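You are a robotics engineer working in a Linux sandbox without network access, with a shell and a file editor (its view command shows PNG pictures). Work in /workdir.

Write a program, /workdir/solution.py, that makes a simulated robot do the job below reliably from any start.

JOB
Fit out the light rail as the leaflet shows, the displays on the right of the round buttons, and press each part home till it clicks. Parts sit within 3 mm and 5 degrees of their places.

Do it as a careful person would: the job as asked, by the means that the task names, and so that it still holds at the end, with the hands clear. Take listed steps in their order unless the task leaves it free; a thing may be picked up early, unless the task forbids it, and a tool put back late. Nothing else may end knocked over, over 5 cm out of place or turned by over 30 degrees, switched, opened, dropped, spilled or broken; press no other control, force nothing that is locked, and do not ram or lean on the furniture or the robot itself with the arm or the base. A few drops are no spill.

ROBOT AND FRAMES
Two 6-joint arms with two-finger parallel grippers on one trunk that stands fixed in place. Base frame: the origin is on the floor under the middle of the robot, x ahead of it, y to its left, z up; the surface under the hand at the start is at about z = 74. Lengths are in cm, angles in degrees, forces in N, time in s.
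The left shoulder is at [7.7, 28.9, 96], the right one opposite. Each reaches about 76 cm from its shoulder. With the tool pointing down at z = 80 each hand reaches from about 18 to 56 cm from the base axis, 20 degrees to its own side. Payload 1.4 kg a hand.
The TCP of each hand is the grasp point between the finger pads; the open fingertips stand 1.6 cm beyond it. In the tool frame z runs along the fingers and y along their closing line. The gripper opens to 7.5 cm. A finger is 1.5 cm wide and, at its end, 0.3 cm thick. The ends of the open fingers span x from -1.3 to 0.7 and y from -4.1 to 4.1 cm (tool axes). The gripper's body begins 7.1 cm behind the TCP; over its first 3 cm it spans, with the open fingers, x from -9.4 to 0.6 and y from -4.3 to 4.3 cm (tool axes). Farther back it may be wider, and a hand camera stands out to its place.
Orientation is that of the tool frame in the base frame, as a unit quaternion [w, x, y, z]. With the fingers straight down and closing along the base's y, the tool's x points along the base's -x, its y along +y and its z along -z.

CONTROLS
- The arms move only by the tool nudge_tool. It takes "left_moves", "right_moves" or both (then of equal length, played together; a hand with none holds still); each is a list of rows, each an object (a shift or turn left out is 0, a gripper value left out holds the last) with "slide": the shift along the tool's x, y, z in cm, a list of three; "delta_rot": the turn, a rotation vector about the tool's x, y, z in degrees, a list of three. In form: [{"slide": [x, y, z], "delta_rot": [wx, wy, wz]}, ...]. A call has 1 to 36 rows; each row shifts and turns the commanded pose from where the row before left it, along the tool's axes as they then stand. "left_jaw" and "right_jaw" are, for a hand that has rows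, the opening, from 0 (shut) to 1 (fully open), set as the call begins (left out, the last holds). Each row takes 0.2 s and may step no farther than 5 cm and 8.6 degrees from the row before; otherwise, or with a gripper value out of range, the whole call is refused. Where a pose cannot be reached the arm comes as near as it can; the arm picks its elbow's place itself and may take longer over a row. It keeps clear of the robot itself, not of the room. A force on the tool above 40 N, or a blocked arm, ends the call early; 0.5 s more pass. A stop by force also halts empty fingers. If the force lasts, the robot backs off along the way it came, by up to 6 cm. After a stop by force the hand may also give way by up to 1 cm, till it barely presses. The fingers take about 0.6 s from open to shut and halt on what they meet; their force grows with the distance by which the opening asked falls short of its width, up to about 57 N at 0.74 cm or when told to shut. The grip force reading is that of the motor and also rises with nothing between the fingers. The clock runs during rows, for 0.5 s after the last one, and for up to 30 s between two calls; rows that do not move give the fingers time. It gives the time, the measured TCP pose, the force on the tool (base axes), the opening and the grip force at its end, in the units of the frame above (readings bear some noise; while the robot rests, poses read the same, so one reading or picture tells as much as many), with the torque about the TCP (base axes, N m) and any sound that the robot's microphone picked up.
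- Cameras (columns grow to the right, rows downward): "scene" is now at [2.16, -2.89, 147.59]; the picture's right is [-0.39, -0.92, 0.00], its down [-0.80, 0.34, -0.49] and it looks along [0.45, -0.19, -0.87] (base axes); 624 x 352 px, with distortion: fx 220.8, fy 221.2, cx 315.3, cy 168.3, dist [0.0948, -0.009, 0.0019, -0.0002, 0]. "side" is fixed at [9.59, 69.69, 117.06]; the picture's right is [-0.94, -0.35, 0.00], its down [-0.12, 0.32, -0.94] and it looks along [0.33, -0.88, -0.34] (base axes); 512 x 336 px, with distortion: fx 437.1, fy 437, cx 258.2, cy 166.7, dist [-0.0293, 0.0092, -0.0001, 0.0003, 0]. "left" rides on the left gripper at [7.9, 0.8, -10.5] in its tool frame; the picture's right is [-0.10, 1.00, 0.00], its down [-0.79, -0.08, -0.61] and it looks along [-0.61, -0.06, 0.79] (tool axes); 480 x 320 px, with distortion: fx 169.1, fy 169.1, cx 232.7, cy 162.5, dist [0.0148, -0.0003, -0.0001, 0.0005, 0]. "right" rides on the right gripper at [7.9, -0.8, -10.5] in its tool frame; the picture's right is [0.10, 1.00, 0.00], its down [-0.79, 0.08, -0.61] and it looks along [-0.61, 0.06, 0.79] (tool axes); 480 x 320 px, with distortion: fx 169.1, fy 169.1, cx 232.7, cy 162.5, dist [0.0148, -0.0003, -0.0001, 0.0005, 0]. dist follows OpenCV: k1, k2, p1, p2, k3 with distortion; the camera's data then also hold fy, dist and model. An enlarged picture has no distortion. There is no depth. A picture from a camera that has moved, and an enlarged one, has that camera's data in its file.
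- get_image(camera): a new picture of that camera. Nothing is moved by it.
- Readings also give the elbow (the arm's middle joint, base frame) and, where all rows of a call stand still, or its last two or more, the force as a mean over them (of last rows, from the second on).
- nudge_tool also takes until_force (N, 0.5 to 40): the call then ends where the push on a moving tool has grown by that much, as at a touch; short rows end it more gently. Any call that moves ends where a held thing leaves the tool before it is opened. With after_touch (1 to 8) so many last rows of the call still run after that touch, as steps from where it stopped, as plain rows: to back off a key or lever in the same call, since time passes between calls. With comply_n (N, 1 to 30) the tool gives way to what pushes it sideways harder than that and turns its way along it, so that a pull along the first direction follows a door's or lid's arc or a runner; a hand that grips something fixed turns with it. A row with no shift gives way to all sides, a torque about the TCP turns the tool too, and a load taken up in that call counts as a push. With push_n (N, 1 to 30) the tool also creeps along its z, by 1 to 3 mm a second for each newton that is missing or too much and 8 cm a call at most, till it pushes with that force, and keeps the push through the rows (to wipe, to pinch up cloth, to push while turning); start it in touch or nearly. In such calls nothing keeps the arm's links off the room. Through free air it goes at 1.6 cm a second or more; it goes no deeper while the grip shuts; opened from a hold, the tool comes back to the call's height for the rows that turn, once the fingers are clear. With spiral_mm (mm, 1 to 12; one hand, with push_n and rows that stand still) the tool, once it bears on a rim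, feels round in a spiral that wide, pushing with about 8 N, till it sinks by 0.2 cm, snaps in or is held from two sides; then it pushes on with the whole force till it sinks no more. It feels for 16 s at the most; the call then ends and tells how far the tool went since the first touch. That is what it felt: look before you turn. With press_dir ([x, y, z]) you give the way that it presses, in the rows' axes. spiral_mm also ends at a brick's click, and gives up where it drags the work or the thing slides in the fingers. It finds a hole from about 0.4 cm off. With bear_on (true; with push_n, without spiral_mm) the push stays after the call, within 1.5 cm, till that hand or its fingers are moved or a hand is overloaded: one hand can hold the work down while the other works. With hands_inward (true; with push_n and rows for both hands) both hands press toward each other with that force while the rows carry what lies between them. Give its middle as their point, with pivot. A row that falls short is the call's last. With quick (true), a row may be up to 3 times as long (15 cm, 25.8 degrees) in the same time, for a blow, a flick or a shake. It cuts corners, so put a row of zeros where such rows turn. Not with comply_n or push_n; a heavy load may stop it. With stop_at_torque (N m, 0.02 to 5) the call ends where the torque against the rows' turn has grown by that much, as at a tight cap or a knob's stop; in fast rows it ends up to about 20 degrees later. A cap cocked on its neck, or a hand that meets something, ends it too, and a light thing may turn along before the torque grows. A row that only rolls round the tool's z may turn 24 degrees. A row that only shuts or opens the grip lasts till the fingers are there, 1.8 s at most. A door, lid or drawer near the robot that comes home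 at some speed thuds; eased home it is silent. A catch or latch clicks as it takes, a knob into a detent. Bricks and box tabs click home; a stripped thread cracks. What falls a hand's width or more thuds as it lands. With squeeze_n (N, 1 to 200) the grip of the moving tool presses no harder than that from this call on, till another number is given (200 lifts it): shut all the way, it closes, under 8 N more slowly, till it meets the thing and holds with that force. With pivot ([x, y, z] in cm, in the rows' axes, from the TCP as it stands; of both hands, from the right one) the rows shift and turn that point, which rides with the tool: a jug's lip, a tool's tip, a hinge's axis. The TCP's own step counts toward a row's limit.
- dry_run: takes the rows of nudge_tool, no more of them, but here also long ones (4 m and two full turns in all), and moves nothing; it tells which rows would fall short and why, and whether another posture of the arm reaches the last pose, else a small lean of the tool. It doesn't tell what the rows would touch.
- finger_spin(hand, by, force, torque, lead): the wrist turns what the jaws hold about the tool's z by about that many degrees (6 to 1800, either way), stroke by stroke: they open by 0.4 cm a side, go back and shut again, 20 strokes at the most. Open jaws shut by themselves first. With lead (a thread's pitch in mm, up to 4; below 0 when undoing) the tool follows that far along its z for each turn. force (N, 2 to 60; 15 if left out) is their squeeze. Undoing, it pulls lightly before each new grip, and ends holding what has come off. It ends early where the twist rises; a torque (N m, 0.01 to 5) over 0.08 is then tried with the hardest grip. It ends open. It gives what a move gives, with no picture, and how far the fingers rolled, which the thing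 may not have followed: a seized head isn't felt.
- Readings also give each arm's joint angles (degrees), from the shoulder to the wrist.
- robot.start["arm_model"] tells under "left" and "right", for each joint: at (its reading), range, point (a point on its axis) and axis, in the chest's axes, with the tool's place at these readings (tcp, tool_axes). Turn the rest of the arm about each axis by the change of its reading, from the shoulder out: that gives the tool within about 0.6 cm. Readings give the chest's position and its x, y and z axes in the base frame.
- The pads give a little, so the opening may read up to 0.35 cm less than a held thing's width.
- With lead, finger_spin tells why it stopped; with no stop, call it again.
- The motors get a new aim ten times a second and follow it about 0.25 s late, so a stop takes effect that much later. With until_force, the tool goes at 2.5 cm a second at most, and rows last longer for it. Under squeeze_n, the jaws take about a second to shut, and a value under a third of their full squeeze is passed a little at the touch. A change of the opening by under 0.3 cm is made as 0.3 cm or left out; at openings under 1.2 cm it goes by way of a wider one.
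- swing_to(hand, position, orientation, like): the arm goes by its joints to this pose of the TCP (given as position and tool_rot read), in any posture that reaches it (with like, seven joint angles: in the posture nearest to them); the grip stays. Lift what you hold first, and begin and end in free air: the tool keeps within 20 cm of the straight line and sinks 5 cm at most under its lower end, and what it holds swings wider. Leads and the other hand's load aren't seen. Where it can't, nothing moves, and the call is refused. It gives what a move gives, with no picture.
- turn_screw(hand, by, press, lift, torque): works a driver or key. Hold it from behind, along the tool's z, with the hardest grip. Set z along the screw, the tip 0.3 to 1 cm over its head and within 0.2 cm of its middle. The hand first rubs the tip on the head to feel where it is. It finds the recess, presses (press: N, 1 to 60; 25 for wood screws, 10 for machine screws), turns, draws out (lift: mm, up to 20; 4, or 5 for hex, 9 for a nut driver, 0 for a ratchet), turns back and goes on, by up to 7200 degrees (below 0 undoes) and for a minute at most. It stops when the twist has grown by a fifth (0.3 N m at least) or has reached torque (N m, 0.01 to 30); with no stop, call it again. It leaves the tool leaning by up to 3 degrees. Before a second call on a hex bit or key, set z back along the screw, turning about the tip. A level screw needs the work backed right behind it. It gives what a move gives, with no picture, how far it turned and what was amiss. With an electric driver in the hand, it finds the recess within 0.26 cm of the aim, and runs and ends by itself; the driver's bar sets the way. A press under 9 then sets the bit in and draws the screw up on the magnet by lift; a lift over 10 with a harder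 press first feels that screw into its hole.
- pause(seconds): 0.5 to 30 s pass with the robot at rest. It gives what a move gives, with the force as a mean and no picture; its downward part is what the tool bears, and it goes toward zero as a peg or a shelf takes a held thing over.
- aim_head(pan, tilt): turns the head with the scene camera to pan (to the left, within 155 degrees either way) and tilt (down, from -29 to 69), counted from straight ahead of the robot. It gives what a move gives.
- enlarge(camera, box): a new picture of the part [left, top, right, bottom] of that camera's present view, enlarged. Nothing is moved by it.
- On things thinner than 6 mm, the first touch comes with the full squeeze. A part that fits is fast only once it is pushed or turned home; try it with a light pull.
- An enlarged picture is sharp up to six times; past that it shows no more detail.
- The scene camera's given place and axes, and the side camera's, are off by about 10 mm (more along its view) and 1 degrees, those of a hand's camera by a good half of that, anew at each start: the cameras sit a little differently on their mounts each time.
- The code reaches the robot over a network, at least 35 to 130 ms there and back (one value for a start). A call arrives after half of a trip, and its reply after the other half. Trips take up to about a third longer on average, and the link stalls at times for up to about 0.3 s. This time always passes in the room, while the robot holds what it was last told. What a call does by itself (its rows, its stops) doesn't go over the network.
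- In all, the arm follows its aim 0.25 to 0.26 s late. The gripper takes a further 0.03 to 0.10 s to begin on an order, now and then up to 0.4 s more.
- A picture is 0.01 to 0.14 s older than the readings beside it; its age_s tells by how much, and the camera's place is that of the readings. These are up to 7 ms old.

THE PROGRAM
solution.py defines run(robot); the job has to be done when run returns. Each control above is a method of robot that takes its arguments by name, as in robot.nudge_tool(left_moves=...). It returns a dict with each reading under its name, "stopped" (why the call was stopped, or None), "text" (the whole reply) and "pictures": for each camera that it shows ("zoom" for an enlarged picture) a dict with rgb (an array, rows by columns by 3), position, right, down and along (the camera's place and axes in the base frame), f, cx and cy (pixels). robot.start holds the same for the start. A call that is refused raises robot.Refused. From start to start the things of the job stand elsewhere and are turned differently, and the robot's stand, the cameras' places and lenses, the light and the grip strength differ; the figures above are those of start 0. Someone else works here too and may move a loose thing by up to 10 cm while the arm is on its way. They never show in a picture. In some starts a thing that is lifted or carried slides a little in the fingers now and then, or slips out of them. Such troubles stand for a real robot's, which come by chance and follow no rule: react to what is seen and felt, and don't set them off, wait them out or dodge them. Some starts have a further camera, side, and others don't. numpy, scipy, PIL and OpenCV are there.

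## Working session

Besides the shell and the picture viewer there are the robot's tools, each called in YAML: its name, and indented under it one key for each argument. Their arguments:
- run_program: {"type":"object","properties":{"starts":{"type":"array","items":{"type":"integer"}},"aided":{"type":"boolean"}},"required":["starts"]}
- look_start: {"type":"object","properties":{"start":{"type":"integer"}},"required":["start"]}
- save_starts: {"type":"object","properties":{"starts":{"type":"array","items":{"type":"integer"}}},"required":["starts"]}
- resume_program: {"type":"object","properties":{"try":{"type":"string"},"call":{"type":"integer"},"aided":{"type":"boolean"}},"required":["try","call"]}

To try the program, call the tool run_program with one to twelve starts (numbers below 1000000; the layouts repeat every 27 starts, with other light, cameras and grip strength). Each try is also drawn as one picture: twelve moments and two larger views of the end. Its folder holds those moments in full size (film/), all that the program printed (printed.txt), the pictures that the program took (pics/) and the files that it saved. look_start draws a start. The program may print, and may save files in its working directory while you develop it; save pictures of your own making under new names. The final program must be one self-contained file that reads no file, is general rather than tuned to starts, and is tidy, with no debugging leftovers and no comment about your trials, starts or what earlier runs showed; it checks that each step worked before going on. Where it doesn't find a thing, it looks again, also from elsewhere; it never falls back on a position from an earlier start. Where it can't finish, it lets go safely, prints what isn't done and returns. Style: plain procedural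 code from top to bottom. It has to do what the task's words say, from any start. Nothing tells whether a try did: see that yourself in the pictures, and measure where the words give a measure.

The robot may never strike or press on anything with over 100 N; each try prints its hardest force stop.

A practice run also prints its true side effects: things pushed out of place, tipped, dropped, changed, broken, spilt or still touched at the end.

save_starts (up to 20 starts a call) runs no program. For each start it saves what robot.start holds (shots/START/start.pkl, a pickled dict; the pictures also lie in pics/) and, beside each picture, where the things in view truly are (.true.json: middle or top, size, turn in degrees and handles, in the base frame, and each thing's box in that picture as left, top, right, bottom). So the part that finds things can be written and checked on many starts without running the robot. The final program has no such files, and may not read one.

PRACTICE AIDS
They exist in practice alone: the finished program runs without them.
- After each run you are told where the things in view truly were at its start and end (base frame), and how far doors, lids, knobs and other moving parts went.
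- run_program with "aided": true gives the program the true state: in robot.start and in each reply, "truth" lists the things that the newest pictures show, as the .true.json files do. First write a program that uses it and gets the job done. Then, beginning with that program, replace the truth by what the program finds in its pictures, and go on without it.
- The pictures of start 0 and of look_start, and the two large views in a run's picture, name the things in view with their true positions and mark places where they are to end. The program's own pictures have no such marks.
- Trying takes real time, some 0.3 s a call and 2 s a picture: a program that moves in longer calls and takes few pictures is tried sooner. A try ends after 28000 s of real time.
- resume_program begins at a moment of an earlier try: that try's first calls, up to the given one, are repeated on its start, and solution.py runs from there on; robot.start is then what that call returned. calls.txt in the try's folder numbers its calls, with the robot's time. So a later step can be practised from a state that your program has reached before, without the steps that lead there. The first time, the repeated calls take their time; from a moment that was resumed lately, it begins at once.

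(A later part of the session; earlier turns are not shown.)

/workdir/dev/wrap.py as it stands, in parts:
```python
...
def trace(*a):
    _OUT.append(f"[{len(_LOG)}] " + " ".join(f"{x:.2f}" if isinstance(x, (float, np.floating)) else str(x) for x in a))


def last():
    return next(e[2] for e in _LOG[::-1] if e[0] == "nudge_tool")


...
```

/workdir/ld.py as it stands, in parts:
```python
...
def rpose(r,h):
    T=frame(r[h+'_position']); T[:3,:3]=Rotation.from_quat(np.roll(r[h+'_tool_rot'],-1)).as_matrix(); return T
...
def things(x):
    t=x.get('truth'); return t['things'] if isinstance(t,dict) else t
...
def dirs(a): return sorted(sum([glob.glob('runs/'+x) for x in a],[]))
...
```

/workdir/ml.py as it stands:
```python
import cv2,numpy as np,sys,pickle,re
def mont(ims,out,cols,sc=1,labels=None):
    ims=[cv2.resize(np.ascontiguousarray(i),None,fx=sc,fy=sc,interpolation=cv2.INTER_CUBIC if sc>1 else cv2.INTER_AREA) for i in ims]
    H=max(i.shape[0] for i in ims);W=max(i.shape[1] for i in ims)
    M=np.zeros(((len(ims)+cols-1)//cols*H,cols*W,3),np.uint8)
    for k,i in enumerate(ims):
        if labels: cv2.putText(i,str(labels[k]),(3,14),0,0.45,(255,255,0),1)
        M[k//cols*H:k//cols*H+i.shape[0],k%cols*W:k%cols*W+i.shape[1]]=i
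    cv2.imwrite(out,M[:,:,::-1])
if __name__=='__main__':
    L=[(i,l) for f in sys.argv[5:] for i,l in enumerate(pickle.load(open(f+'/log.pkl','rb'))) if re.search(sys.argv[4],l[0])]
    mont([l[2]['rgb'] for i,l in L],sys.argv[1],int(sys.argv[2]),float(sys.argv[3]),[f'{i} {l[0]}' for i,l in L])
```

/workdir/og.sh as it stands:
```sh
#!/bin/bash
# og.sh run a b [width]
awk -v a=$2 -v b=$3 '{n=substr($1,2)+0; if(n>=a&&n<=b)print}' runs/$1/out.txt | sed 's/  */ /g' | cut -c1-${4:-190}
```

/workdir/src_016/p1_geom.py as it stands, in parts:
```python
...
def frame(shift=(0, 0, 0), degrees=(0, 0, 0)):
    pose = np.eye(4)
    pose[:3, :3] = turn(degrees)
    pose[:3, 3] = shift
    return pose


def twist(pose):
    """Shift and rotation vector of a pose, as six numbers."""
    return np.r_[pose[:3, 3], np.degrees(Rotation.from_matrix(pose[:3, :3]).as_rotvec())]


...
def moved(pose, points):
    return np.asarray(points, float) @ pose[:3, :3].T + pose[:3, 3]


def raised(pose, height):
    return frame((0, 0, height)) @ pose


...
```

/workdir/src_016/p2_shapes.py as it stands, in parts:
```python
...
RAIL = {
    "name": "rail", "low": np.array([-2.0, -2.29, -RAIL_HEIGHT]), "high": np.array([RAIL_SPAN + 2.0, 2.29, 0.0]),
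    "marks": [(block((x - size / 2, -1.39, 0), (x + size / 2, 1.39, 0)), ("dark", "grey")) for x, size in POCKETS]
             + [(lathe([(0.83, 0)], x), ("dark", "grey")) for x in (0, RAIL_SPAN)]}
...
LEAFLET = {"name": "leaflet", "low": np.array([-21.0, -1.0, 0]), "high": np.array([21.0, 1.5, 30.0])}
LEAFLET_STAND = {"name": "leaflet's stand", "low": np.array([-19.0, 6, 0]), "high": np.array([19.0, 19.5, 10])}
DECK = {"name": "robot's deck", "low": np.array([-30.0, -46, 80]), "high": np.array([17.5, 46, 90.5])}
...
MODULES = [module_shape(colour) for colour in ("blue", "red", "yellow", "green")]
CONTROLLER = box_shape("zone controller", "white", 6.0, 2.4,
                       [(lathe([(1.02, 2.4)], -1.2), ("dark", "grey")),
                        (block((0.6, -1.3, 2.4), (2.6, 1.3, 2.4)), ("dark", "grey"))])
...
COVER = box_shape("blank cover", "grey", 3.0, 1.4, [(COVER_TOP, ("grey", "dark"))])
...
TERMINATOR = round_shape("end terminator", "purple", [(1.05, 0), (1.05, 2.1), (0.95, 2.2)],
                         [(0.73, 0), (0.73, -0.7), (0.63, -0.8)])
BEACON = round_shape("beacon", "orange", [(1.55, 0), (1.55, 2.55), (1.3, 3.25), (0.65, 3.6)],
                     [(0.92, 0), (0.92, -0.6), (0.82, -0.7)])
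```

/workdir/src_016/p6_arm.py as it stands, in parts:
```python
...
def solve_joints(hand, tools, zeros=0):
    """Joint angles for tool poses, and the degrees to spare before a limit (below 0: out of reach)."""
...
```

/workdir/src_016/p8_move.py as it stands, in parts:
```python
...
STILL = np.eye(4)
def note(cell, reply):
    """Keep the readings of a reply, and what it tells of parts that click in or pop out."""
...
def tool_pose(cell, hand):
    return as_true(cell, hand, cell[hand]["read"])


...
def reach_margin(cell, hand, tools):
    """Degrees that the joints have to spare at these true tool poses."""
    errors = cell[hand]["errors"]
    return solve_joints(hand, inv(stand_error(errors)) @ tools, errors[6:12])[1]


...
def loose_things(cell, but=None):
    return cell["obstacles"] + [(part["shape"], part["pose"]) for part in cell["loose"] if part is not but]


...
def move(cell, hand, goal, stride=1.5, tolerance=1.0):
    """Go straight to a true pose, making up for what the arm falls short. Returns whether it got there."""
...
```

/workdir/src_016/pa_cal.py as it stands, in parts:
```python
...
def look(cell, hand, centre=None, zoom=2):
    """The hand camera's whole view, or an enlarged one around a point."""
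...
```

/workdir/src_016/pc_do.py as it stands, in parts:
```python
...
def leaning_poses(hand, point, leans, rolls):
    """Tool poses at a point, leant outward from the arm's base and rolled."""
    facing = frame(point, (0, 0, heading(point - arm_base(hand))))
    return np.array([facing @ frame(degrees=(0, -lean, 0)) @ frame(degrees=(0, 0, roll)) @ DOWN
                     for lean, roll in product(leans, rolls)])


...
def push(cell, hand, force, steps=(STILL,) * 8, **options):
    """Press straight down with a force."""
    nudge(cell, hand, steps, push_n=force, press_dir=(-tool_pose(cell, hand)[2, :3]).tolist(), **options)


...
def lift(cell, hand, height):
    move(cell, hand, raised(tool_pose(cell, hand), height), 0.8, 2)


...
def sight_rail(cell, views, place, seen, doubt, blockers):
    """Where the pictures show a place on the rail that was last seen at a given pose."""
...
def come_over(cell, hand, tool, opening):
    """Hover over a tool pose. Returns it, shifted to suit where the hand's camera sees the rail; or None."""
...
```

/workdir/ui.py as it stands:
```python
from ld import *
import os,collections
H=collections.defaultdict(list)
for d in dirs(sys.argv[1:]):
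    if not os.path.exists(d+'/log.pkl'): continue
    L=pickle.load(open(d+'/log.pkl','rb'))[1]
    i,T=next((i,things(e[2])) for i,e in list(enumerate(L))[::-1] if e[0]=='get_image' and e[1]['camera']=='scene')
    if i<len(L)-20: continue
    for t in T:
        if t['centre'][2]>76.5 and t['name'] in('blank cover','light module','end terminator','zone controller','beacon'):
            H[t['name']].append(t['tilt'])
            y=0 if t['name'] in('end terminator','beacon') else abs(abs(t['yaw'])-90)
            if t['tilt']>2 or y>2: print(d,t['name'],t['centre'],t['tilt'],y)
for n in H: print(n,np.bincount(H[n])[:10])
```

```bash
cd /workdir && ls dev; cat mk.sh fin.sh; cat dev/hdr.py; cat dev/log*.py 2>/dev/null | head -80; cat rq.py; cat src/p6_arm.py
```

```text
arm1.pkl
arm23.pkl
arm4.pkl
arm7.pkl
base0.py
drop.py
e2.py
e3.py
hdr.py
scenecal.pkl
wrap.py
#!/bin/bash
# usage: mk.sh [extra main]  -> development build
cd /workdir; (cat dev/hdr.py; echo; echo; cat src/p*.py $1 dev/wrap.py) > solution.py; python -m py_compile solution.py
#!/bin/bash
cd /workdir; (cat dev/hdr.py; echo; echo; cat src/p*.py) | grep -v '^ *trace(' | sed -e :a -e '/^\n*$/{$d;N;ba' -e '}' > ${1:-solution.py}; python -m py_compile ${1:-solution.py}
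"""Fit out the light rail as its leaflet shows.

The scene camera finds the rail, the leaflet and the loose parts, and each hand's camera calibrates its arm on the
rail. Each part is then looked at closely, taken (by way of the mat where it must be turned or change hands), lined up
over its seat by eye and pressed till it clicks. Poses are 4 x 4 matrices; lengths are in cm and angles in degrees.
"""
from itertools import accumulate, product

import cv2
import numpy as np
from numpy.linalg import inv, norm
from scipy.optimize import least_squares
from scipy.spatial.transform import Rotation
# replay a log through the final file and compare every call
import pickle,sys,numpy as np
src=open('/tmp/final.py').read()
if '014' in sys.argv[1]: src=src.replace('[STILL] * 20','[STILL] * 16').replace(' or "module" in part["shape"]["name"]','')
g={}; exec(compile(src,'final','exec'),g)
def flat(x):
    if isinstance(x,dict): return [v for k in sorted(x) for v in flat(x[k])]
    if isinstance(x,(list,tuple)): return [v for y in x for v in flat(y)]
    return [] if isinstance(x,str) else [float(x)]
class R:
    class Refused(Exception): pass
    def __init__(s,d): s.start,s.L=pickle.load(open(d+'/log.pkl','rb')); s.i=0; s.worst=0
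    def __getattr__(s,n):
        def f(**k):
            e=s.L[s.i]; a,b=flat(k),flat(e[1]); assert e[0]==n and len(a)==len(b),(s.i,e[0],n)
            if a:
                w=np.abs(np.subtract(a,b)).max()
                if w>10*s.worst: print("call",s.i,n,w)
                s.worst=max(s.worst,w)
            s.i+=1; return {k:v for k,v in e[2].items() if k!='truth'}
        return f
r=R('runs/'+sys.argv[1]); g['run'](r); print(sys.argv[1],r.i,len(r.L),r.worst)
# ---------------------------------------------------------------- the arms' geometry
# Joint angles here are azimuth, shoulder, elbow, wrist pitch, wrist yaw and roll, alike for both arms.

SIDES = {"left": 1, "right": -1}
UPPER_ARM, FOREARM, ELBOW_OFFSET = 26.4, np.hypot(24.5, 6.0), np.degrees(np.arctan2(6.0, 24.5))
WRIST_LINK, WRIST_TO_TCP = 7.4, np.array([4.4, 0, 16.63])
LONGEST_STRETCH = UPPER_ARM + FOREARM - 0.3  # With a straighter elbow the force readings run wild.
JOINT_LOW = np.array([-110, -30, 0, -88, -88, -118])
JOINT_HIGH = np.array([110, 118, 160, 88, 88, 118])
DOWN = frame(degrees=(0, 180, 0))
WORK_CENTRE = np.array([45.0, 0, TABLE + RAIL_HEIGHT])
# Each link's number, mass and centre of mass.
MASSES = [(1, 1.5, (0, 0, 13)), (2, 1.0, (12, 0, 5)), (3, 0.45, (4, 0, -5)), (4, 0.4, (0, 0, -1)),
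          (6, 0.7, (-3.5, 0, -9))]
# What is expected of an arm's errors: six each for its stand, its joints' zeros, their give and its flange.
ERROR_MEANS = np.r_[np.zeros(12), 0, 0.04, 0.1, 0.5, 0.9, 0, np.zeros(6)]
ERROR_SPREADS = np.ravel([[2, 2, 2, 0.3, 0.3, 1.5], [2, 2, 2, 3, 2.5, 2.5],
                          [0.01, 0.1, 0.15, 0.5, 0.6, 0.6], [0.1, 0.1, 0.1, 0.4, 0.4, 0.4]])


def arm_base(hand):
    return np.array([6.0, 30.0 * SIDES[hand], 96.0])


def link_frames(hand, joints):
    """The frames after each joint, and last the tool's."""
    azimuth, shoulder, elbow, pitch, yaw, roll = joints
    steps = [frame(arm_base(hand), (0, 0, azimuth)), frame((2, 0, 0), (0, shoulder, 0)),
             frame((0, 0, UPPER_ARM), (0, elbow - 90, 0)), frame((24.5, 0, 6), (0, pitch - 90, 0)),
             frame((0, 0, -WRIST_LINK), (yaw, 0, 0)), frame(degrees=(0, 0, roll)), DOWN @ frame(WRIST_TO_TCP)]
    return list(accumulate(steps, np.matmul))


def solve_joints(hand, tools, zeros=0):
    """Joint angles for tool poses, and the degrees to spare before a limit (below 0: out of reach)."""
    axes = tools[..., :3, :3]
    wrist = tools[..., :3, 3] - axes @ WRIST_TO_TCP - arm_base(hand)
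    azimuth = np.arctan2(wrist[..., 1], wrist[..., 0])
    cos, sin = np.cos(azimuth)[..., None], np.sin(azimuth)[..., None]
    upright = axes @ DOWN[:3, :3]
    ahead = cos * upright[..., 0, :] + sin * upright[..., 1, :]
    aside = cos * upright[..., 1, :] - sin * upright[..., 0, :]
    lean = np.arctan2(ahead[..., 2], upright[..., 2, 2])
    yaw, roll = -np.arcsin(aside[..., 2].clip(-1, 1)), np.arctan2(aside[..., 0], aside[..., 1])
    out = np.hypot(wrist[..., 0], wrist[..., 1]) - 2 + WRIST_LINK * np.sin(lean)
    up = wrist[..., 2] + WRIST_LINK * np.cos(lean)
    stretch = np.hypot(out, up)
    span = np.clip(stretch, 2, LONGEST_STRETCH)
    bend = np.arccos((span ** 2 - UPPER_ARM ** 2 - FOREARM ** 2) / (2 * UPPER_ARM * FOREARM))
    shoulder = np.arctan2(out, up) - np.arctan2(FOREARM * np.sin(bend), UPPER_ARM + FOREARM * np.cos(bend))
    joints = np.degrees(np.stack([azimuth, shoulder, bend, lean + np.pi - shoulder - bend, yaw, roll], axis=-1))
    joints = wrapped(joints + [0, 0, ELBOW_OFFSET, -ELBOW_OFFSET, 0, 0] - zeros)
    spare = np.minimum(joints - JOINT_LOW, JOINT_HIGH - joints) * [1, 1, 0.5, 1, 1, 1]
    return joints, np.minimum(spare.min(axis=-1), 8 * (LONGEST_STRETCH - stretch))


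def joint_loads(hand, joints):
    """Torque of the arm's own weight on each joint, in N m."""
    links = link_frames(hand, joints)
    loads = np.zeros(6)
    for (joint, axis), (link, mass, centre) in product(enumerate((2, 1, 1, 1, 0, 2)), MASSES):
        if link >= joint:
            lever = moved(links[link], centre) - links[joint][:3, 3]
            loads[joint] += np.cross(lever, [0, 0, -0.0981 * mass]) @ links[joint][:3, axis]
    return loads


def posture(hand, read):
    """What bent_pose needs to know of a tool pose as it is read."""
    joints = solve_joints(hand, read)[0]
    return hand, joints, joint_loads(hand, joints), inv(link_frames(hand, joints)[-1]) @ read


def stand_error(errors):
    return frame(WORK_CENTRE + errors[:3], errors[3:6]) @ frame(-WORK_CENTRE)


def bent_pose(errors, hand, joints, loads, rest):
    """Where the tool truly is, given the errors of the stand, the joints' zeros, their give and the flange."""
    bent = joints + errors[6:12] + errors[12:18] * loads
    return stand_error(errors) @ link_frames(hand, bent)[-1] @ rest @ untwist(errors[18:])
```

```bash
cd /workdir && ls runs/017_start132 | head; grep -n "push_n\|snap" runs/017_start132/calls.txt | tail -40 | cut -c1-220
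```

```text
calls.txt
film
film.png
pics
printed.txt
solution.py
```

```bash
cd /workdir && cat dev/wrap.py; cat dev/drop.py; tail -5 runs/017_start132/calls.txt | cut -c1-200
cat > pr.py <<'E'
from ld import *
import re
for d in dirs(sys.argv[1:]):
    try: lines=open(d+'/out.txt').read().split('\n')
    except: continue
    idx=[(int(re.match(r'\[(\d+)',l).group(1)),l) for l in lines if re.search(r'pressed 20',l)]
    if not idx: continue
    L=pickle.load(open(d+'/log.pkl','rb'))[1]
    for i,l in idx:
        n,k,x=L[i-1]; h='left' if 'left_moves' in k else 'right'
        A,B=rpose(L[i-2][2],h),rpose(x,h)
        if B[2,3]<82: continue
        F=np.array(x[h+'_wrist_force']); F0=np.array(L[i-2][2][h+'_wrist_force'])
        t=[(t['centre'],t['tilt']) for t in things(x) or [] if t['name']=='beacon']
        print(d[5:],i,h[0],'q',solve_joints(h,A)[0].round(0),'dq',(solve_joints(h,B)[0]-solve_joints(h,A)[0]).round(1),'d',twist(inv(A)@B).round(1),'F',(F@A[:3,:3]).round(0),x.get('heard'),t[0][1] if t else None)
E
OMP_NUM_THREADS=1 python pr.py '016_*' '018_*' '014_*' | sed 's/  */ /g'
```

```text
import pickle as _pk, sys as _sys, time as _time, traceback as _tb, zlib as _zl
np.set_printoptions(precision=2, suppress=True, linewidth=200)
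_LOG = []
_OUT = []


def trace(*a):
    _OUT.append(f"[{len(_LOG)}] " + " ".join(f"{x:.2f}" if isinstance(x, (float, np.floating)) else str(x) for x in a))


def last():
    return next(e[2] for e in _LOG[::-1] if e[0] == "nudge_tool")


def extra(cell):
    return " / ".join(l.split(":", 1)[1][:90] for l in last()["text"].splitlines() if "first touch" in l or l.startswith("t:"))


def tilts(p):
    return [round(np.degrees(np.arcsin(np.clip((p[k] @ p["grasp"])[2, 0], -1, 1)))) for k in ("source", "target")]


class _Rec:
    def __init__(s, r):
        s._r = r; s.start = r.start; s.Refused = r.Refused

    def __getattr__(s, n):
        def f(**k):
            try:
                x = getattr(s._r, n)(**k)
            except s._r.Refused as e:
                _LOG.append((n, k, str(e))); trace("REFUSED", n, e); raise
            _LOG.append((n, k, x))
            if x.get("stopped"): trace("STOP", x["stopped"][8:130].replace("; the commanded pose is now the measured one", ""))
            if "out of reach" in x["text"]: trace("REACH", x["text"].split("can:")[1].split("\n")[0][:110])
            for key in x:
                if "sound" in key or "heard" in key: trace("SOUND", x[key])
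            return x
        return f


_run = run


def run(robot):
    t0 = _time.process_time()
    try:
        _run(_Rec(robot))
    except Exception:
        _OUT.append(_tb.format_exc()); print(_tb.format_exc()[-600:])
    trace("cpu", _time.process_time() - t0)
    open("out.txt", "w").write("\n".join(_OUT) + "\n")
    _pk.dump((robot.start, _LOG), open("log.pkl", "wb"))
    _pk.dump(_SNAP, open("snap.pkl", "wb"))


_SNAP = []
_look = look


def look(cell, hand, *a, **k):
    v = _look(cell, hand, *a, **k); f = _sys._getframe(1); lo = {}
    g = f
    while g is not None and g.f_code.co_name != "run":
        lo = {**g.f_locals, **lo}; g = g.f_back
    part = lo.get("part") or (lo.get("plan") or {}).get("part")
    if part:
        _SNAP.append(dict(i=len(_LOG), hand=hand, pose=v["pose"], tool=tool_pose(cell, hand), jaw=cell[hand]["jaws"], gains=cell[hand]["gains"],
                      rail=cell["rail"], leaflet=cell["obstacles"][1][1], fitted=[(s["name"], p) for s, p in fixed_things(cell)[1:]],
                      loose=[(q["shape"]["name"], q["pose"]) for q in cell["loose"] if q is not part], by=f.f_code.co_name, by2=f.f_back.f_code.co_name,
                      name=part["shape"]["name"], part=part["pose"], **{n: lo.get("plan", {}).get(n) for n in ("held", "target", "seen", "source", "grasp")}))
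    return v


_line_up = line_up; _rng = np.random.default_rng(); _n = [0]


def line_up(cell, plan):
    if _n[0] < 5 and _rng.random() < 0.35:
        goal = frame((_rng.normal() * 0.8, _rng.normal() * 5, 0)) @ hover_pose(plan["target"] @ frame(degrees=(0, 0, _rng.uniform(-20, 20))) @ inv(plan["held"]))
        if reach_margin(cell, plan["hand"], goal) > 2:
            _n[0] += 1
            travel(cell, plan["hand"], goal, (plan["part"]["shape"], plan["held"]))
            set_jaws(cell, plan["hand"], OPENING)
            trace("DROP", plan["part"]["shape"]["name"])
            return False
    return _line_up(cell, plan)


ROUNDS = 3
898 1410.3 s enlarge
899 1410.4 s enlarge
900 1410.5 s enlarge
901 1410.6 s enlarge
902 1410.7 s enlarge
014_start34 682 l q [-27. 50. 62. 60. 2. -87.] dq [-0.1 0.7 2.1 -2.8 1. 0. ] d [ 0.2 -0.2 1.3 -0.1 1. 0.1] F [ -3. 1. -21.] snap 0
014_start38 490 l q [-23. 40. 80. 57. -2. -82.] dq [-0.4 1.4 1.1 -2.1 1.3 -0. ] d [ 0.2 -0.1 1.4 0.3 1.3 0.3] F [ -4. -1. -20.] snap 0
014_start40 633 l q [-33. 46. 70. 59. -3. -85.] dq [-0.6 0.9 1.8 -2.5 1.9 0.3] d [ 0.2 -0.2 1.4 0.1 1.9 0.2] F [ -5. -1. -21.] snap 0
014_start48 694 l q [-34. 50. 63. 65. 2. -87.] dq [-0. 0.1 3. -3.4 0.9 -0.1] d [ 0.2 -0.2 1.3 -0.3 0.9 0.1] F [ -2. -1. -20.] snap 0
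014_start52 559 l q [-25. 38. 82. 54. 3. -80.] dq [-0.1 1.2 1.2 -2. 1. -0. ] d [ 0.2 -0.1 1.3 0.2 1. 0.1] F [ -4. 0. -21.] snap 0
014_start53 721 l q [-24. 42. 76. 61. 2. -85.] dq [-0.1 0.7 2.1 -3. 1.1 -0. ] d [ 0.2 0. 1.3 -0.3 1. 0.2] F [ -4. -0. -21.] snap 0
016_start54 690 l q [-42. 49. 64. 69. 1. -87.] dq [-0.2 0.1 3.2 -3.7 0.8 -0.1] d [ 0. 0. 1.4 -0.5 0.8 0.2] F [ -3. -1. -21.] snap 0
016_start55 649 l q [-10. 41. 79. 62. -0. -82.] dq [-0.3 0.7 2.1 -3. 1.2 0.3] d [ 0.2 0. 1.3 -0.3 1.1 -0. ] F [ -3. -4. -18.] snap 0
016_start56 631 l q [-35. 50. 62. 65. 0. -80.] dq [-0.2 0.7 1.8 -2.5 1.1 0. ] d [ 0.1 -0. 1.2 -0.2 1.1 0.2] F [ -3. 1. -20.] snap 0
016_start57 562 l q [-42. 50. 63. 69. -0. -82.] dq [-0.3 0.8 1.6 -2.1 1.3 0. ] d [0.2 0. 1.2 0.1 1.3 0.2] F [ -2. -2. -19.] snap 0
016_start58 589 l q [-44. 44. 72. 58. -1. -82.] dq [-0.2 1.2 1.2 -2.2 1.3 0. ] d [ 0.2 -0. 1.3 -0. 1.3 0.2] F [ -2. -1. -19.] snap 0
016_start59 666 l q [-28. 47. 69. 64. -1. -90.] dq [-0.2 0.5 2.3 -2.9 1.3 0.1] d [ 0.2 -0.1 1.3 -0.1 1.3 0.2] F [ -3. 0. -20.] snap 0
016_start60 611 l q [-40. 52. 59. 61. 0. -86.] dq [-0.2 0.6 2.8 -3.4 1.4 0.6] d [ 0.2 -0.3 1.5 -0.2 1.4 -0.4] F [ -3. -1. -19.] snap 0
016_start62 532 l q [-24. 39. 81. 56. 1. -84.] dq [-0.1 0.9 1.6 -2.4 0.7 0.2] d [ 0.1 -0.1 1.3 0. 0.7 -0.1] F [ -3. 1. -20.] snap 0
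016_start63 573 l q [-29. 47. 68. 66. 0. -87.] dq [-0.1 0.3 2.7 -3.1 0.7 0. ] d [ 0.1 -0.1 1.3 -0.2 0.7 0.1] F [ -2. -4. -19.] snap 0
016_start64 554 l q [-23. 42. 76. 62. -1. -86.] dq [-0.2 0.8 1.9 -2.5 1.2 -0. ] d [ 0.2 -0.1 1.3 0.1 1.2 0.2] F [ -3. -1. -20.] snap 0
016_start66 583 l q [-23. 46. 71. 67. 0. -88.] dq [-0.2 0.2 2.9 -3.2 1.3 0. ] d [ 0.2 -0.1 1.3 -0.1 1.3 0.2] F [ -3. -1. -19.] snap 0
016_start70 601 l q [-35. 48. 66. 61. 3. -87.] dq [-0.1 0.5 2.4 -3.1 0.4 0. ] d [-0. -0.1 1.4 -0.2 0.4 0. ] F [ -3. 1. -20.] snap 0
018_start126 651 l q [-40. 52. 58. 63. 2. -85.] dq [-0.1 0.6 2.6 -3.7 1. -0.1] d [ 0.2 0. 1.5 -0.6 0.9 0.2] F [ -3. 1. -21.] None 4
018_start132 909 r q [ 33. 53. 59. 57. 1. -87.] dq [-0.1 0.4 2.6 -3.8 1.6 0. ] d [ 0.3 -0. 1.3 -0.9 1.5 0.1] F [ -2. -0. -20.] None 5
```

```bash
cd /workdir && cat > mkcell.py <<'E'
# mkcell.py run func nth_call_after : replay a dev log till `func` is entered at/after a call index; pickle the cell
import pickle,sys,numpy as np
d='runs/'+sys.argv[1]; src=open(d+'/solution.py').read(); src=src[:src.index('import pickle as _pk')]
g={}; exec(compile(src,'s','exec'),g)
class Stop(Exception): pass
class R:
    class Refused(Exception): pass
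    def __init__(s,d): s.start,s.L=pickle.load(open(d+'/log.pkl','rb')); s.i=0
    def __getattr__(s,n):
        def f(**k):
            e=s.L[s.i]; assert e[0]==n,(s.i,e[0],n); s.i+=1; return e[2]
        return f
r=R(d); g.update(trace=lambda *a:None,last=lambda:next(e[2] for e in r.L[:r.i][::-1] if e[0]=='nudge_tool'),extra=lambda c:0,tilts=lambda p:0)
f0=g[sys.argv[2]]
class P(pickle.Pickler):
    def persistent_id(s,o):
        if o is r: return 'robot'
        if isinstance(o,dict) and 'low' in o and 'name' in o: return o['name']
def hook(cell,*a):
    if r.i>=int(sys.argv[3]):
        P(open(f'dev/cell_{sys.argv[1]}_{r.i}.pkl','wb')).dump((cell,a)); print('saved at',r.i); raise Stop
    return f0(cell,*a)
g[sys.argv[2]]=hook
try: g['run'](r)
except Stop: pass
E
export OMP_NUM_THREADS=1; time (python mkcell.py 018_start132 press_home 900 & python mkcell.py 018_start126 press_home 640; wait); ./og.sh 018_start126 630 660; sed -n 899,905p runs/018_start132/calls.txt | cut -c1-100; ls -la dev/*.pkl
```

```text
saved at 642
saved at 902
[631] held [-0. 0. 0.02 -0. 0.05 -0. ] 0.97 28
[631] rail [ 0.41 0.16 0.28 -0.04 0.52 -0.15] 0.89 438
[631] off [-0.25 0.01 2.41 -0.36 -0.23 0.21]
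[634] held [-0.01 0. 0.02 0. 0.05 0. ] 0.97 28
[634] rail [ 0.43 0.18 0.25 -0.05 0.52 -0.24] 0.90 448
[634] off [-0.06 0.01 1.35 -0.33 -0.3 0.19]
[635] pushed [ 0.1 -0.11 -0.35 -1.21 -3.84 0.16] [-8.1, 1.6, 12.2] 1007.0
[637] held [-0. 0. 0. -0. 0.01 -0. ] 0.85 20
[637] rail [ 0.48 0.13 0.01 0.06 0.75 -0.42] 0.90 460
[637] off [ 0.08 0. -0.1 -1.42 -4.02 0.34]
[640] held [-0. -0. 0.01 -0. 0.01 -0. ] 0.82 22
[640] rail [ 0.53 0.19 0.13 0.04 0.87 -0.39] 0.90 459
[640] off [ 0.07 0.01 -0.06 -1.1 -3.78 0.28]
[649] rail [ 0.04 0.12 0.05 -0.2 0.27 -0.03] 0.85 455
[651] pressed 20 [ 0.37 0.14 -0.11] [-3.6, -1.9, 20.8]
[652] SOUND snap
[652] pressed 30 [-0.05 0.32 -0.73] [-6.9, -0.9, 27.7]
[654] DONE beacon
899 1541.8 s get_image
900 1541.8 s enlarge
901 1543.2 s nudge_tool
902 1544.7 s nudge_tool
903 1551.4 s nudge_tool
904 1552.3 s nudge_tool
905 1559.3 s nudge_tool
-rw-r--r-- 1 agent agent    66325 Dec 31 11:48 dev/arm1.pkl
-rw-r--r-- 1 agent agent    56392 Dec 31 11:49 dev/arm23.pkl
-rw-r--r-- 1 agent agent    60527 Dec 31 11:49 dev/arm4.pkl
-rw-r--r-- 1 agent agent    65489 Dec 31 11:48 dev/arm7.pkl
-rw-r--r-- 1 agent agent 16356972 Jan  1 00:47 dev/cell_018_start126_642.pkl
-rw-r--r-- 1 agent agent 30360969 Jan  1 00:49 dev/cell_018_start132_902.pkl
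-rw-r--r-- 1 agent agent 68146787 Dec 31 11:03 dev/scenecal.pkl
real	2m28.936s
user	3m12.842s
sys	0m2.267s
```

```bash
cd /workdir && cat > dev/res.py <<'E'


def restore(robot, path):
    import pickle
    named = {s["name"]: s for s in MODULES + [BEACON, TERMINATOR, CONTROLLER, COVER, RAIL, LEAFLET, LEAFLET_STAND, DECK]}
    class U(pickle.Unpickler):
        def persistent_load(s, k): return robot if k == "robot" else named[k]
    cell, a = U(open(path, "rb")).load()
    note(cell, robot.pause(seconds=0.5))
    return cell, a


def tr(name="beacon"):
    t = last().get("truth"); t = t["things"] if isinstance(t, dict) else t
    return [(x["centre"], x["tilt"]) for x in t or [] if name in x["name"]]
E
cat > dev/x1.py <<'E'


def run(robot):
    cell, (seat,) = restore(robot, "/workdir/dev/cell_018_start132_902.pkl")
    point = moved(seat["pose"], (0, 0, 3.6))
    for hand in ("right", "left"):
      for roll, tip in ((-90, 0), (0, 0), (0, 10), (0, -10), (-90, 10), (-90, -10)):
        tool = leaning_poses(hand, point, [0], [roll])[0] @ frame(degrees=(0, tip, 0))
        tool = tool @ frame((0.3 + 0.8 * np.clip(8 * tool[2, 0], -1, 1), 0, -1.5))
        trace("VAR", hand, roll, tip, reach_margin(cell, hand, tool), tool[2, 0])
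        if reach_margin(cell, hand, tool) < 1: continue
        tool = come_over(cell, hand, tool, 0)
        if tool is None: continue
        move(cell, hand, raised(tool, 1.2), tolerance=0.25)
        for force in (3, 15):
            push(cell, hand, force)
            trace("  pressed", force, twist(inv(tool) @ tool_pose(cell, hand)), np.array(last()[hand + "_wrist_force"]) @ tool[:3, :3], tr())
            place = frame(point)
            views = [look(cell, hand), look(cell, hand, point)]
            seen = sight_rail(cell, views, place, place, 0.3, loose_things(cell))
            trace("  top in tool", moved(inv(tool_pose(cell, hand)), seen[:3, 3]))
        push(cell, hand, 3, [STILL] * 4)
        lift(cell, hand, 3.5)
E
cat dev/res.py dev/x1.py > /tmp/x.py; ./mk.sh /tmp/x.py
```

```text
(no output)
```

```bash
cd /workdir && ls runs/018_start132; cat runs/018_start132/printed.txt | tail -3
```

```text
calls.txt
film
film.png
log.pkl
out.txt
pics
printed.txt
snap.pkl
solution.py
Not done: not every part could be found, reached and pressed home. Still to be fitted: beacon.
```

resume_program:
  try: "018_start132"
  call: 902
  aided: true

```text
start 132: the program ran to its end; ended at 1557 s after 5 calls; force stops 0; side effects: none; picture: runs/019_start132/film.png
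truly, at the start (base frame, cm): end terminator middle [53.1, 3.5, 75.0], turned -110.0 degrees; zone controller middle [55.9, -9.7, 75.6], turned -68.0 degrees; light module middle [67.0, -51.6, 75.3], turned -47.0 degrees; blank cover middle [58.0, -59.7, 75.1], turned -140.0 degrees; light module middle [36.4, 10.1, 75.3], turned -85.0 degrees; blank cover middle [52.7, -33.4, 75.1], turned 149.0 degrees; light module middle [40.0, -31.4, 75.3], turned -8.0 degrees; blank cover middle [65.9, -22.8, 75.1], turned 54.0 degrees; light module middle [53.2, -19.5, 75.3], turned -73.0 degrees; end terminator middle [53.4, 17.6, 75.0], turned 156.0 degrees; beacon middle [37.9, -11.0, 75.5], turned 153.0 degrees
truly, at the end (base frame, cm): end terminator middle [48.0, 5.4, 77.1], turned 68.0 degrees; zone controller middle [48.0, 0.8, 77.2], turned -90.0 degrees; light module middle [48.0, -5.7, 76.9], turned -90.0 degrees; blank cover middle [48.0, -20.6, 76.7], turned -90.0 degrees; light module middle [48.0, -15.6, 76.9], turned -90.0 degrees; blank cover middle [48.0, -10.7, 76.7], turned -89.0 degrees; light module middle [48.0, -25.5, 76.9], turned -91.0 degrees; blank cover middle [48.0, -30.5, 76.7], turned 90.0 degrees; light module middle [48.0, -35.5, 76.9], turned -90.0 degrees; end terminator middle [48.0, -40.4, 77.1], turned -133.0 degrees; beacon middle [48.0, 2.0, 80.4], turned 67.0 degrees; leaflet middle [82.1, -16.0, 87.3], turned -92.0 degrees
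(_Rec(robot))
    ~~~~^^^^^^^^^^^^^
  File "solution.py", line 1789, in run
    tool = come_over(cell, hand, tool, 0)
  File "solution.py", line 1498, in come_over
    views = [look(cell, hand), look(cell, hand, place[:3, 3])]
                               ~~~~^^^^^^^^^^^^^^^^^^^^^^^^^^
  File "solution.py", line 1864, in look
    v = _look(cell, hand, *a, **k); f = _sys._getframe(1); lo = {}
  File "solution.py", line 1067, in look
    whole = hand_view(cell, hand, cell["robot"].start["pictures"][hand])
                                  ~~~~~~~~~~~~~~~~~~~~~~~~~~~~~~~^^^^^^
KeyError: 'left'
```

```bash
cd /workdir && sed -n 1,40p src/pa_cal.py; cat runs/019_start132/out.txt | head -20 | cut -c1-200
```

```text
# ---------------------------------------------------------------- looking with the hands

# Distance along the rail from the hand's own end, roll, outward lean, sideways lean and stand-off.
CALIBRATION_VIEWS = [(12, 0, 10, 0, 16), (5, 50, 0, 0, 12), (15, 85, 15, 20, 11), (30, 0, 35, 0, 13),
                     (22, -50, 20, 0, 9), (8, -85, 5, -20, 9), (10, -10, -10, 10, 7), (20, 20, 25, -15, 14)]
FINGERTIP_BOX = [113, 40, 353, 200]


def take_picture(cell, hand, box=None):
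    if box is None:
        picture = cell["robot"].get_image(camera=hand)["pictures"][hand]
    else:
        picture = cell["robot"].enlarge(camera=hand, box=box)["pictures"]["zoom"]
    cell[hand]["read"] = camera_pose(picture) @ inv(cell[hand]["mount as read"])
    return picture


def hand_view(cell, hand, picture):
    tool = tool_pose(cell, hand)
    view = make_view(picture, tool @ cell[hand]["mount"], cell[hand]["gains"])
    hide_hand(view, tool, cell[hand]["jaws"])
    return view


def look(cell, hand, centre=None, zoom=2):
    """The hand camera's whole view, or an enlarged one around a point."""
    if centre is None:
        return hand_view(cell, hand, take_picture(cell, hand))
    whole = hand_view(cell, hand, cell["robot"].start["pictures"][hand])
    size = np.array(whole["hidden"].shape[::-1])
    start = np.clip(project(whole, centre)[0] - size / zoom / 2, 0, size - size / zoom)
    return hand_view(cell, hand, take_picture(cell, hand, np.r_[start, start + size / zoom].astype(int).tolist()))


def learn(cell, hand, view, fit, pivot):
    """Refit the arm's errors to all its sightings of the rail, this one included."""
    arm = cell[hand]
    doubt = inv(fit["information"] + 1e-3 * np.eye(6)) + np.diag(np.square([0.08] * 3 + [3, 0.3, 0.3]))
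    arm["sightings"].append((posture(hand, cell[hand]["read"]), inv(pivot) @ inv(fit["motion"]) @ view["pose"],
                             pivot, np.linalg.cholesky(inv(doubt)).T))
[1] VAR right -90 0 0.66 -0.00
[1] VAR right 0 0 -30.62 -0.00
[1] VAR right 0 10 -57.22 0.17
[1] VAR right 0 -10 -2.52 -0.17
[1] VAR right -90 10 -0.45 0.17
[1] VAR right -90 -10 0.49 -0.17
[1] VAR left -90 0 15.00 -0.00
Traceback (most recent call last):
  File "solution.py", line 1850, in run
    _run(_Rec(robot))
    ~~~~^^^^^^^^^^^^^
  File "solution.py", line 1789, in run
    tool = come_over(cell, hand, tool, 0)
  File "solution.py", line 1498, in come_over
    views = [look(cell, hand), look(cell, hand, place[:3, 3])]
                               ~~~~^^^^^^^^^^^^^^^^^^^^^^^^^^
  File "solution.py", line 1864, in look
    v = _look(cell, hand, *a, **k); f = _sys._getframe(1); lo = {}
  File "solution.py", line 1067, in look
    whole = hand_view(cell, hand, cell["robot"].start["pictures"][hand])
```

```bash
cd /workdir && python - <<'E'
import pickle
for r in ('018_start132','018_start126'):
    pickle.dump(pickle.load(open(f'runs/{r}/log.pkl','rb'))[0],open(f'dev/start_{r}.pkl','wb'))
E
sed -i 's|    note(cell, robot.pause(seconds=0.5))|    robot.start = pickle.load(open(path.replace("cell_", "start_").rsplit("_", 1)[0] + ".pkl", "rb"))\n    note(cell, robot.pause(seconds=0.5))|' dev/res.py
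sed -i 's|for roll, tip in .*|for roll, tip in ((-100, 0), (100, 0), (-100, 10), (-100, -10)):|' dev/x1.py
cat dev/res.py dev/x1.py > /tmp/x.py; ./mk.sh /tmp/x.py
```

```text
(no output)
```

resume_program:
  try: "018_start132"
  call: 902
  aided: true

```text
start 132: the program ran to its end; ended at 1685 s after 94 calls; force stops 0; side effects: none; picture: runs/020_start132/film.png
truly, at the start (base frame, cm): end terminator middle [53.1, 3.5, 75.0], turned -110.0 degrees; zone controller middle [55.9, -9.7, 75.6], turned -68.0 degrees; light module middle [67.0, -51.6, 75.3], turned -47.0 degrees; blank cover middle [58.0, -59.7, 75.1], turned -140.0 degrees; light module middle [36.4, 10.1, 75.3], turned -85.0 degrees; blank cover middle [52.7, -33.4, 75.1], turned 149.0 degrees; light module middle [40.0, -31.4, 75.3], turned -8.0 degrees; blank cover middle [65.9, -22.8, 75.1], turned 54.0 degrees; light module middle [53.2, -19.5, 75.3], turned -73.0 degrees; end terminator middle [53.4, 17.6, 75.0], turned 156.0 degrees; beacon middle [37.9, -11.0, 75.5], turned 153.0 degrees
truly, at the end (base frame, cm): end terminator middle [48.0, 5.4, 77.1], turned 68.0 degrees; zone controller middle [48.0, 0.8, 77.2], turned -90.0 degrees; light module middle [48.0, -5.7, 76.9], turned -90.0 degrees; blank cover middle [48.0, -20.6, 76.7], turned -90.0 degrees; light module middle [48.0, -15.6, 76.9], turned -90.0 degrees; blank cover middle [48.0, -10.7, 76.7], turned -89.0 degrees; light module middle [48.0, -25.5, 76.9], turned -91.0 degrees; blank cover middle [48.0, -30.5, 76.7], turned 90.0 degrees; light module middle [48.0, -35.5, 76.9], turned -90.0 degrees; end terminator middle [48.0, -40.4, 77.1], turned -133.0 degrees; beacon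 middle [48.0, 2.0, 80.3], turned 67.0 degrees; leaflet middle [82.1, -16.0, 87.3], turned -92.0 degrees
```

```bash
cd /workdir && sed 's/  */ /g' runs/020_start132/out.txt | grep -v " rail " | cut -c1-170
```

```text
[1] VAR right -100 0 6.23 -0.00
[9] pressed 3 [-0.07 -0.06 -0.36 0.63 0.11 0.23] [-0.19 2.46 -7.2 ] [([48.0, 2.0, 80.4], 0)]
[11] top in tool [-0.1 -0.12 1.76]
[12] SOUND snap
[12] pressed 15 [ 0.1 -0.22 -0.01 0.63 0.77 0.24] [ -1.11 0.69 -14.2 ] [([48.0, 2.0, 80.3], 0)]
[14] top in tool [-0.28 0.08 1.87]
[16] REACH row 5 (row 5: joint 4 at its end (1 is at the shoulder); short by 0.8 cm and 0.0 degrees)
[16] VAR right 100 0 5.16 -0.00
[19] REACH row 1 (row 1: joint 4 at its end (1 is at the shoulder); short by 0.5 cm and 4.0 degrees)
[19] VAR right -100 10 10.04 0.17
[27] pressed 3 [ 0.11 -0.05 -0.08 0.05 0.43 0.14] [ 0.17 -4.11 -3.63] [([48.0, 2.0, 80.3], 0)]
[29] top in tool [-1.13 -0.01 1.88]
[30] pressed 15 [ 0.1 -0.11 0.12 -0.07 1.57 0.27] [ -1.98 1.1 -15.48] [([48.0, 2.0, 80.3], 0)]
[32] top in tool [-1.15 -0.01 1.84]
[34] VAR right -100 -10 0.99 -0.17
[34] VAR left -100 0 18.94 -0.00
[42] pressed 3 [ 0.04 -0.01 -0.24 -0.09 0.05 0.02] [ 0.09 1.06 -2. ] [([48.0, 2.0, 80.3], 0)]
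[44] top in tool [-0.27 -0.15 1.71]
[45] pressed 15 [ 0.08 -0.07 0.02 -0.11 0.41 0.13] [ -3.67 0.33 -15.5 ] [([48.0, 2.0, 80.3], 0)]
[47] top in tool [-0.29 -0.16 1.7 ]
[49] VAR left 100 0 18.62 -0.00
[58] pressed 3 [-0.01 0.04 -0.23 0.15 0.34 -0.28] [ 0.35 -3.17 -5.8 ] [([48.0, 2.0, 80.3], 0)]
[60] top in tool [-0.2 0.09 1.7 ]
[61] pressed 15 [ 0.07 0.09 0. 0.05 0.94 -0.29] [ -1.72 -1.5 -16.7 ] [([48.0, 2.0, 80.3], 0)]
[63] top in tool [-0.21 0.09 1.7 ]
[65] VAR left -100 10 21.95 0.17
[72] pressed 3 [ 0.17 -0.04 -0.11 -0.04 0.13 -0.16] [-0.99 -3.65 -4.44] [([48.0, 2.0, 80.3], 0)]
[74] top in tool [-1.04 -0.11 1.62]
[75] pressed 15 [ 0.2 -0.08 0.1 0.17 1.1 0.04] [ -2.35 0.5 -15.95] [([48.0, 2.0, 80.3], 0)]
[77] top in tool [-1.05 -0.11 1.57]
[79] VAR left -100 -10 14.54 -0.17
[87] pressed 3 [-0.01 -0.16 -0.29 0.14 -0.12 -0.08] [-0.56 3.6 -5.49] [([48.0, 2.0, 80.3], 0)]
[89] top in tool [0.76 0.11 1.66]
[90] pressed 15 [ 0.06 -0.2 -0. -0.01 -0.05 -0.17] [ -4.4 -3.79 -12.42] [([48.0, 2.0, 80.3], 0)]
[92] top in tool [0.75 0.1 1.65]
[94] cpu 4.35
```

```bash
cd /workdir && cat src/p5_find.py; cat rp.py; OMP_NUM_THREADS=1 python ui.py '016_*' | cut -c1-200
```

```text
# ---------------------------------------------------------------- finding loose parts

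PATCH_SCALE = 8


def stood(shape, tilt):
    """The pose of a part that is tilted about x and y and touches a level face under its middle."""
    pose = frame(degrees=(*tilt, 0))
    return frame((*-middle(shape, pose)[:2], -lowest(shape, pose))) @ pose


def resting_poses(shape):
    """The ways in which a part can rest on a level face at the origin, the usual one first."""
    if shape["round"]:
        tilts = [(0, 90), (0, 0), (180, 0)]
    elif shape is COVER:
        tilts = [(0, 0), (180, 0), (90, 0), (0, 90), (46, 0), (0, 49)]
    else:
        tilts = [(0, 0), (180, 0), (90, 0), (-90, 0), (0, 90), (0, -90), (46, 0), (-46, 0)]
    return [stood(shape, tilt) for tilt in tilts]


def twins(shape, pose):
    """The poses that look the same as this one."""
    step = 15 if shape["round"] else 180 if shape is COVER else 360
    return np.array([pose @ frame(degrees=(0, 0, spin)) for spin in range(0, 360, step)])


def nearest_twin(shape, pose, other):
    spin = heading((inv(pose) @ other)[:, 0])
    return pose @ frame(degrees=(0, 0, spin if shape["round"] else 180 * round(spin / 180) if shape is COVER else 0))


def middle(shape, pose):
    return moved(pose, (shape["low"] + shape["high"]) / 2)


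def lowest(shape, pose):
    return moved(pose, np.vstack([shape["body"], shape["plug"]]))[:, 2].min()


def without(view, things, margin=0.3):
    """The view with these things masked out."""
    height, width = view["hidden"].shape
    pixels = np.dstack(np.meshgrid(np.arange(1, width + 1, 3), np.arange(1, height + 1, 3)))
    far = view["pose"][:3, 3] + 300 * rays(view, pixels)
    covered = np.zeros(pixels.shape[:2], bool)
    for shape, pose in things:
        covered |= behind(view, far, shape, pose, margin)
    return dict(view, hidden=view["hidden"] | covered.repeat(3, axis=0).repeat(3, axis=1)[:height, :width])


def patch(view, centre, radius):
    """The square around a point, resampled to PATCH_SCALE pixels a centimetre."""
    (column, row), depth = project(view, centre)
    zoom, half = PATCH_SCALE * max(depth, 3) / view["lens"][0, 0], round(PATCH_SCALE * radius)
    warp = np.array([[zoom, 0, half - zoom * column], [0, zoom, half - zoom * row], [0, 0, 1]])
    rgb = cv2.GaussianBlur(view["rgb"], (0, 0), 0.4 / zoom) if zoom < 0.5 else view["rgb"]
    size = (2 * half + 1, 2 * half + 1)
    return dict(view, lens=warp @ view["lens"], rgb=cv2.warpAffine(rgb, warp[:2], size),
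                hidden=cv2.warpAffine(view["hidden"], warp[:2], size, flags=cv2.INTER_NEAREST, borderValue=1))


def sketch(view, shape, pose):
    """A picture of labels: 1 where the part's body is, 2 its upper face, 3 its button, 4 its plug, 5 its display."""
    labels = np.zeros(view["hidden"].shape, np.uint8)
    eye = moved(inv(pose), view["pose"][:3, 3])
    heights = shape["body"] @ pose[2, :3]
    layers = [(shape["body"], 1), (shape["body"][heights > heights.max() - 0.3], 2)]
    layers.insert(2 * (eye[2] < 0), (shape["plug"], 4))
    if eye[2] > shape["high"][2] and len(shape["marks"]) == 2:
        layers += [(shape["marks"][0][0], 1 if shape is CONTROLLER else 3), (shape["marks"][1][0], 5)]
    for cloud, label in layers:
        paint(labels, project(view, moved(pose, cloud))[0], label)
    return labels


def edge_directions(image, faint):
    """Two maps that hold cosine and sine of twice each edge's direction, faded where it is faint."""
    across, down = (cv2.Sobel(image, cv2.CV_32F, *order, scale=0.125) for order in ((1, 0), (0, 1)))
    energy = (across ** 2 + down ** 2).sum(axis=2) + faint ** 2
    return [(across ** 2 - down ** 2).sum(axis=2) / energy, (2 * across * down).sum(axis=2) / energy]


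def templates(labels):
    """What is compared with the maps of evidence: each label's area, and the edges."""
    faces = np.dstack([labels > 0, labels > 2]).astype(np.float32)
    edges = edge_directions(cv2.GaussianBlur(faces, (0, 0), 0.8), 0.2)
    return [np.float32(labels == label) for label in range(1, 6)] + [2.5 * edge for edge in edges]


def evidence(view, shape):
    """For each label of sketch, how much each pixel speaks for (1) or against (-1) it; and the sharp edges."""
    rgb, seen = view["rgb"], view["hidden"] == 0
    mat = (likeness(rgb, "mat") > 0.5) & seen
    brightness = rgb[..., 1] / (np.percentile(rgb[..., 1][mat], 60) if mat.any() else 100)
    colour, dark = likeness(rgb, shape["colour"]), darkness(rgb)
    neutral = ramp(sum(chroma(rgb)), -0.21, -0.11) * (1 - dark)
    if shape["colour"] in HUES:
        neutral = neutral * (1 - colour)
        side = top = np.maximum(colour, 0.5 * dark)
    else:
        side = np.maximum(colour * ramp(brightness, *((0.2, 0.5) if shape is CONTROLLER else (1.8, 1.3))), 0.5 * dark)
        top = colour * (ramp(brightness, 0.8, 1.2) if shape is CONTROLLER else
                        ramp(brightness, 2.0, 1.6) * ramp(brightness, 0.15, 0.55))
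    button = neutral * ramp(brightness, 0.7, 1.3)
    plug = neutral * (0.45 + 0.55 * ramp(brightness, 1.0, 0.7)) + 0.6 * dark
    display = 0.3 + 0.7 * (neutral * ramp(brightness, 1.4, 0.8) + dark)
    sharp = np.log(rgb + 15) - cv2.GaussianBlur(np.log(rgb + 15), (0, 0), 2.5) * 0.8
    layers = [2 * share - 1 for share in (side, top, button, plug, display)] + edge_directions(sharp, 0.06)
    return [np.float32(layer * seen) for layer in layers]


def match_part(view, shape, centre, radius, rests):
    """The resting poses within radius of centre that fit the picture best, each with its score and quality."""
    near = patch(view, centre, radius + 5)
    maps, pixel, border = evidence(near, shape), project(near, centre)[0], round(PATCH_SCALE * radius)
    results = []
    for way, rest in enumerate(rests):
        height = TABLE + middle(shape, rest)[2]
        spot = on_level(near, pixel, height)
        for yaw in range(0, 1 if shape["round"] and abs(rest[2, 2]) > 0.9 else 360, 12):
            pose = frame((*spot[:2], TABLE), (0, 0, yaw)) @ rest
            labels = sketch(near, shape, pose)[border:-border, border:-border]
            scores = sum(cv2.matchTemplate(*pair, cv2.TM_CCORR) for pair in zip(maps, templates(labels)))
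            _, score, _, corner = cv2.minMaxLoc(scores)
            shift = on_level(near, pixel + corner - border, height) - spot
            results.append((score * (0.85 if way else 1), frame(shift) @ pose))
    best = []
    for score, pose in sorted(results, key=lambda result: -result[0]):
        if len(best) == 5 or score <= 0 or (best and score < 0.7 * best[0]["score"]):
            break
        if all(norm(twist(inv(other["pose"]) @ nearest_twin(shape, pose, other["pose"]))[3:]) > 30 for other in best):
            labels = sketch(near, shape, pose)
            around = (cv2.dilate(labels, np.ones((9, 9), np.uint8)) > 0) & (labels == 0)
            seen = max(((labels > 0) & (near["hidden"] == 0)).sum(), (labels > 0).sum() / 2)
            inside = sum(maps[label - 1][labels == label].sum() for label in range(1, 6)) / seen
            best.append({"score": score, "pose": pose, "quality": inside - (maps[1][around] > 0.3).mean()})
    return best


def locate_part(view, shape, centre, radius, others, slack, tumbled):
    """Pose and edge agreement of a resting part near centre, or None.

    slack allows for an error in the camera's height; a tumbled part may rest on any of its faces.
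    """
    masked, rests = without(patch(view, centre, radius + 7), others), resting_poses(shape)[:None if tumbled else 1]
    found = match_part(masked, shape, centre, radius, rests)
    if found and norm(middle(shape, found[0]["pose"]) - centre) > 0.07 * norm(view["pose"][:3, 3] - centre):
        found = match_part(masked, shape, middle(shape, found[0]["pose"]), 1, rests)
    spread = np.array([0.5, 0.5, slack, 1.5 * slack, 1.5 * slack, 8])
    for match in found:
        rough = middle(shape, match["pose"])
        fit = fit_edges([view], [(shape, match["pose"])], frame(rough), spread, (0.7, 0.4, 0.25, 0.15), others)
        match.update(pose=fit["motion"] @ match["pose"], share=fit["share"])
        match["score"] *= 0.2 + fit["share"]
        if shape is COVER:  # Its dim outline tells its distance no better than the table's height does.
            seen = middle(shape, match["pose"])
            match["pose"][:3, 3] += 0.7 * (on_level(view, project(view, seen)[0], rough[2]) - seen)
    found = [match for match in found if match["quality"] > 0.15 and match["share"] > 0.4]
    return max(found, key=lambda match: match["score"], default=None)


def find_parts(view, shape, others, area, tumbled):
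    """All loose parts of this shape in the masked area of a picture, the clearest first."""
    mask = (cv2.blur(likeness(view["rgb"], shape["colour"]), (3, 3)) > 0.5) & area
    count, _, stats, centres = cv2.connectedComponentsWithStats(np.uint8(mask))
    found = []
    for label in range(1, count):
        centre = on_level(view, centres[label], TABLE + 1.7)
        size = stats[label, cv2.CC_STAT_AREA] * (project(view, centre)[1] / view["lens"][0, 0]) ** 2
        if (1.2 if shape["round"] else 2.5) < size < 70:
            match = locate_part(view, shape, centre, 3, others, 0.02, tumbled)
            if match:
                found.append(match)
    distinct = []
    for match in sorted(found, key=lambda match: -match["quality"] - match["share"]):
        if all(norm(middle(shape, match["pose"]) - middle(shape, other["pose"])) > 2 for other in distinct):
            distinct.append(match)
    return distinct


import re
def sub(p,a,b):
    p='/workdir/'+p; s=open(p).read(); assert s.count(a)==1,(p,a,s.count(a)); open(p,'w').write(s.replace(a,b))
def fn(p,name,new):
    """replace a whole top-level function"""
    p='/workdir/'+p; s=open(p).read(); i=s.index('def '+name+'('); m=re.search(r'\n\n\n',s[i:]); j=i+m.end() if m else len(s)
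    open(p,'w').write(s[:i]+(new.strip('\n')+'\n\n\n' if new.strip() else '')+s[j:])
end terminator [24]
zone controller [12]
light module [48]
blank cover [36]
beacon [12]
```

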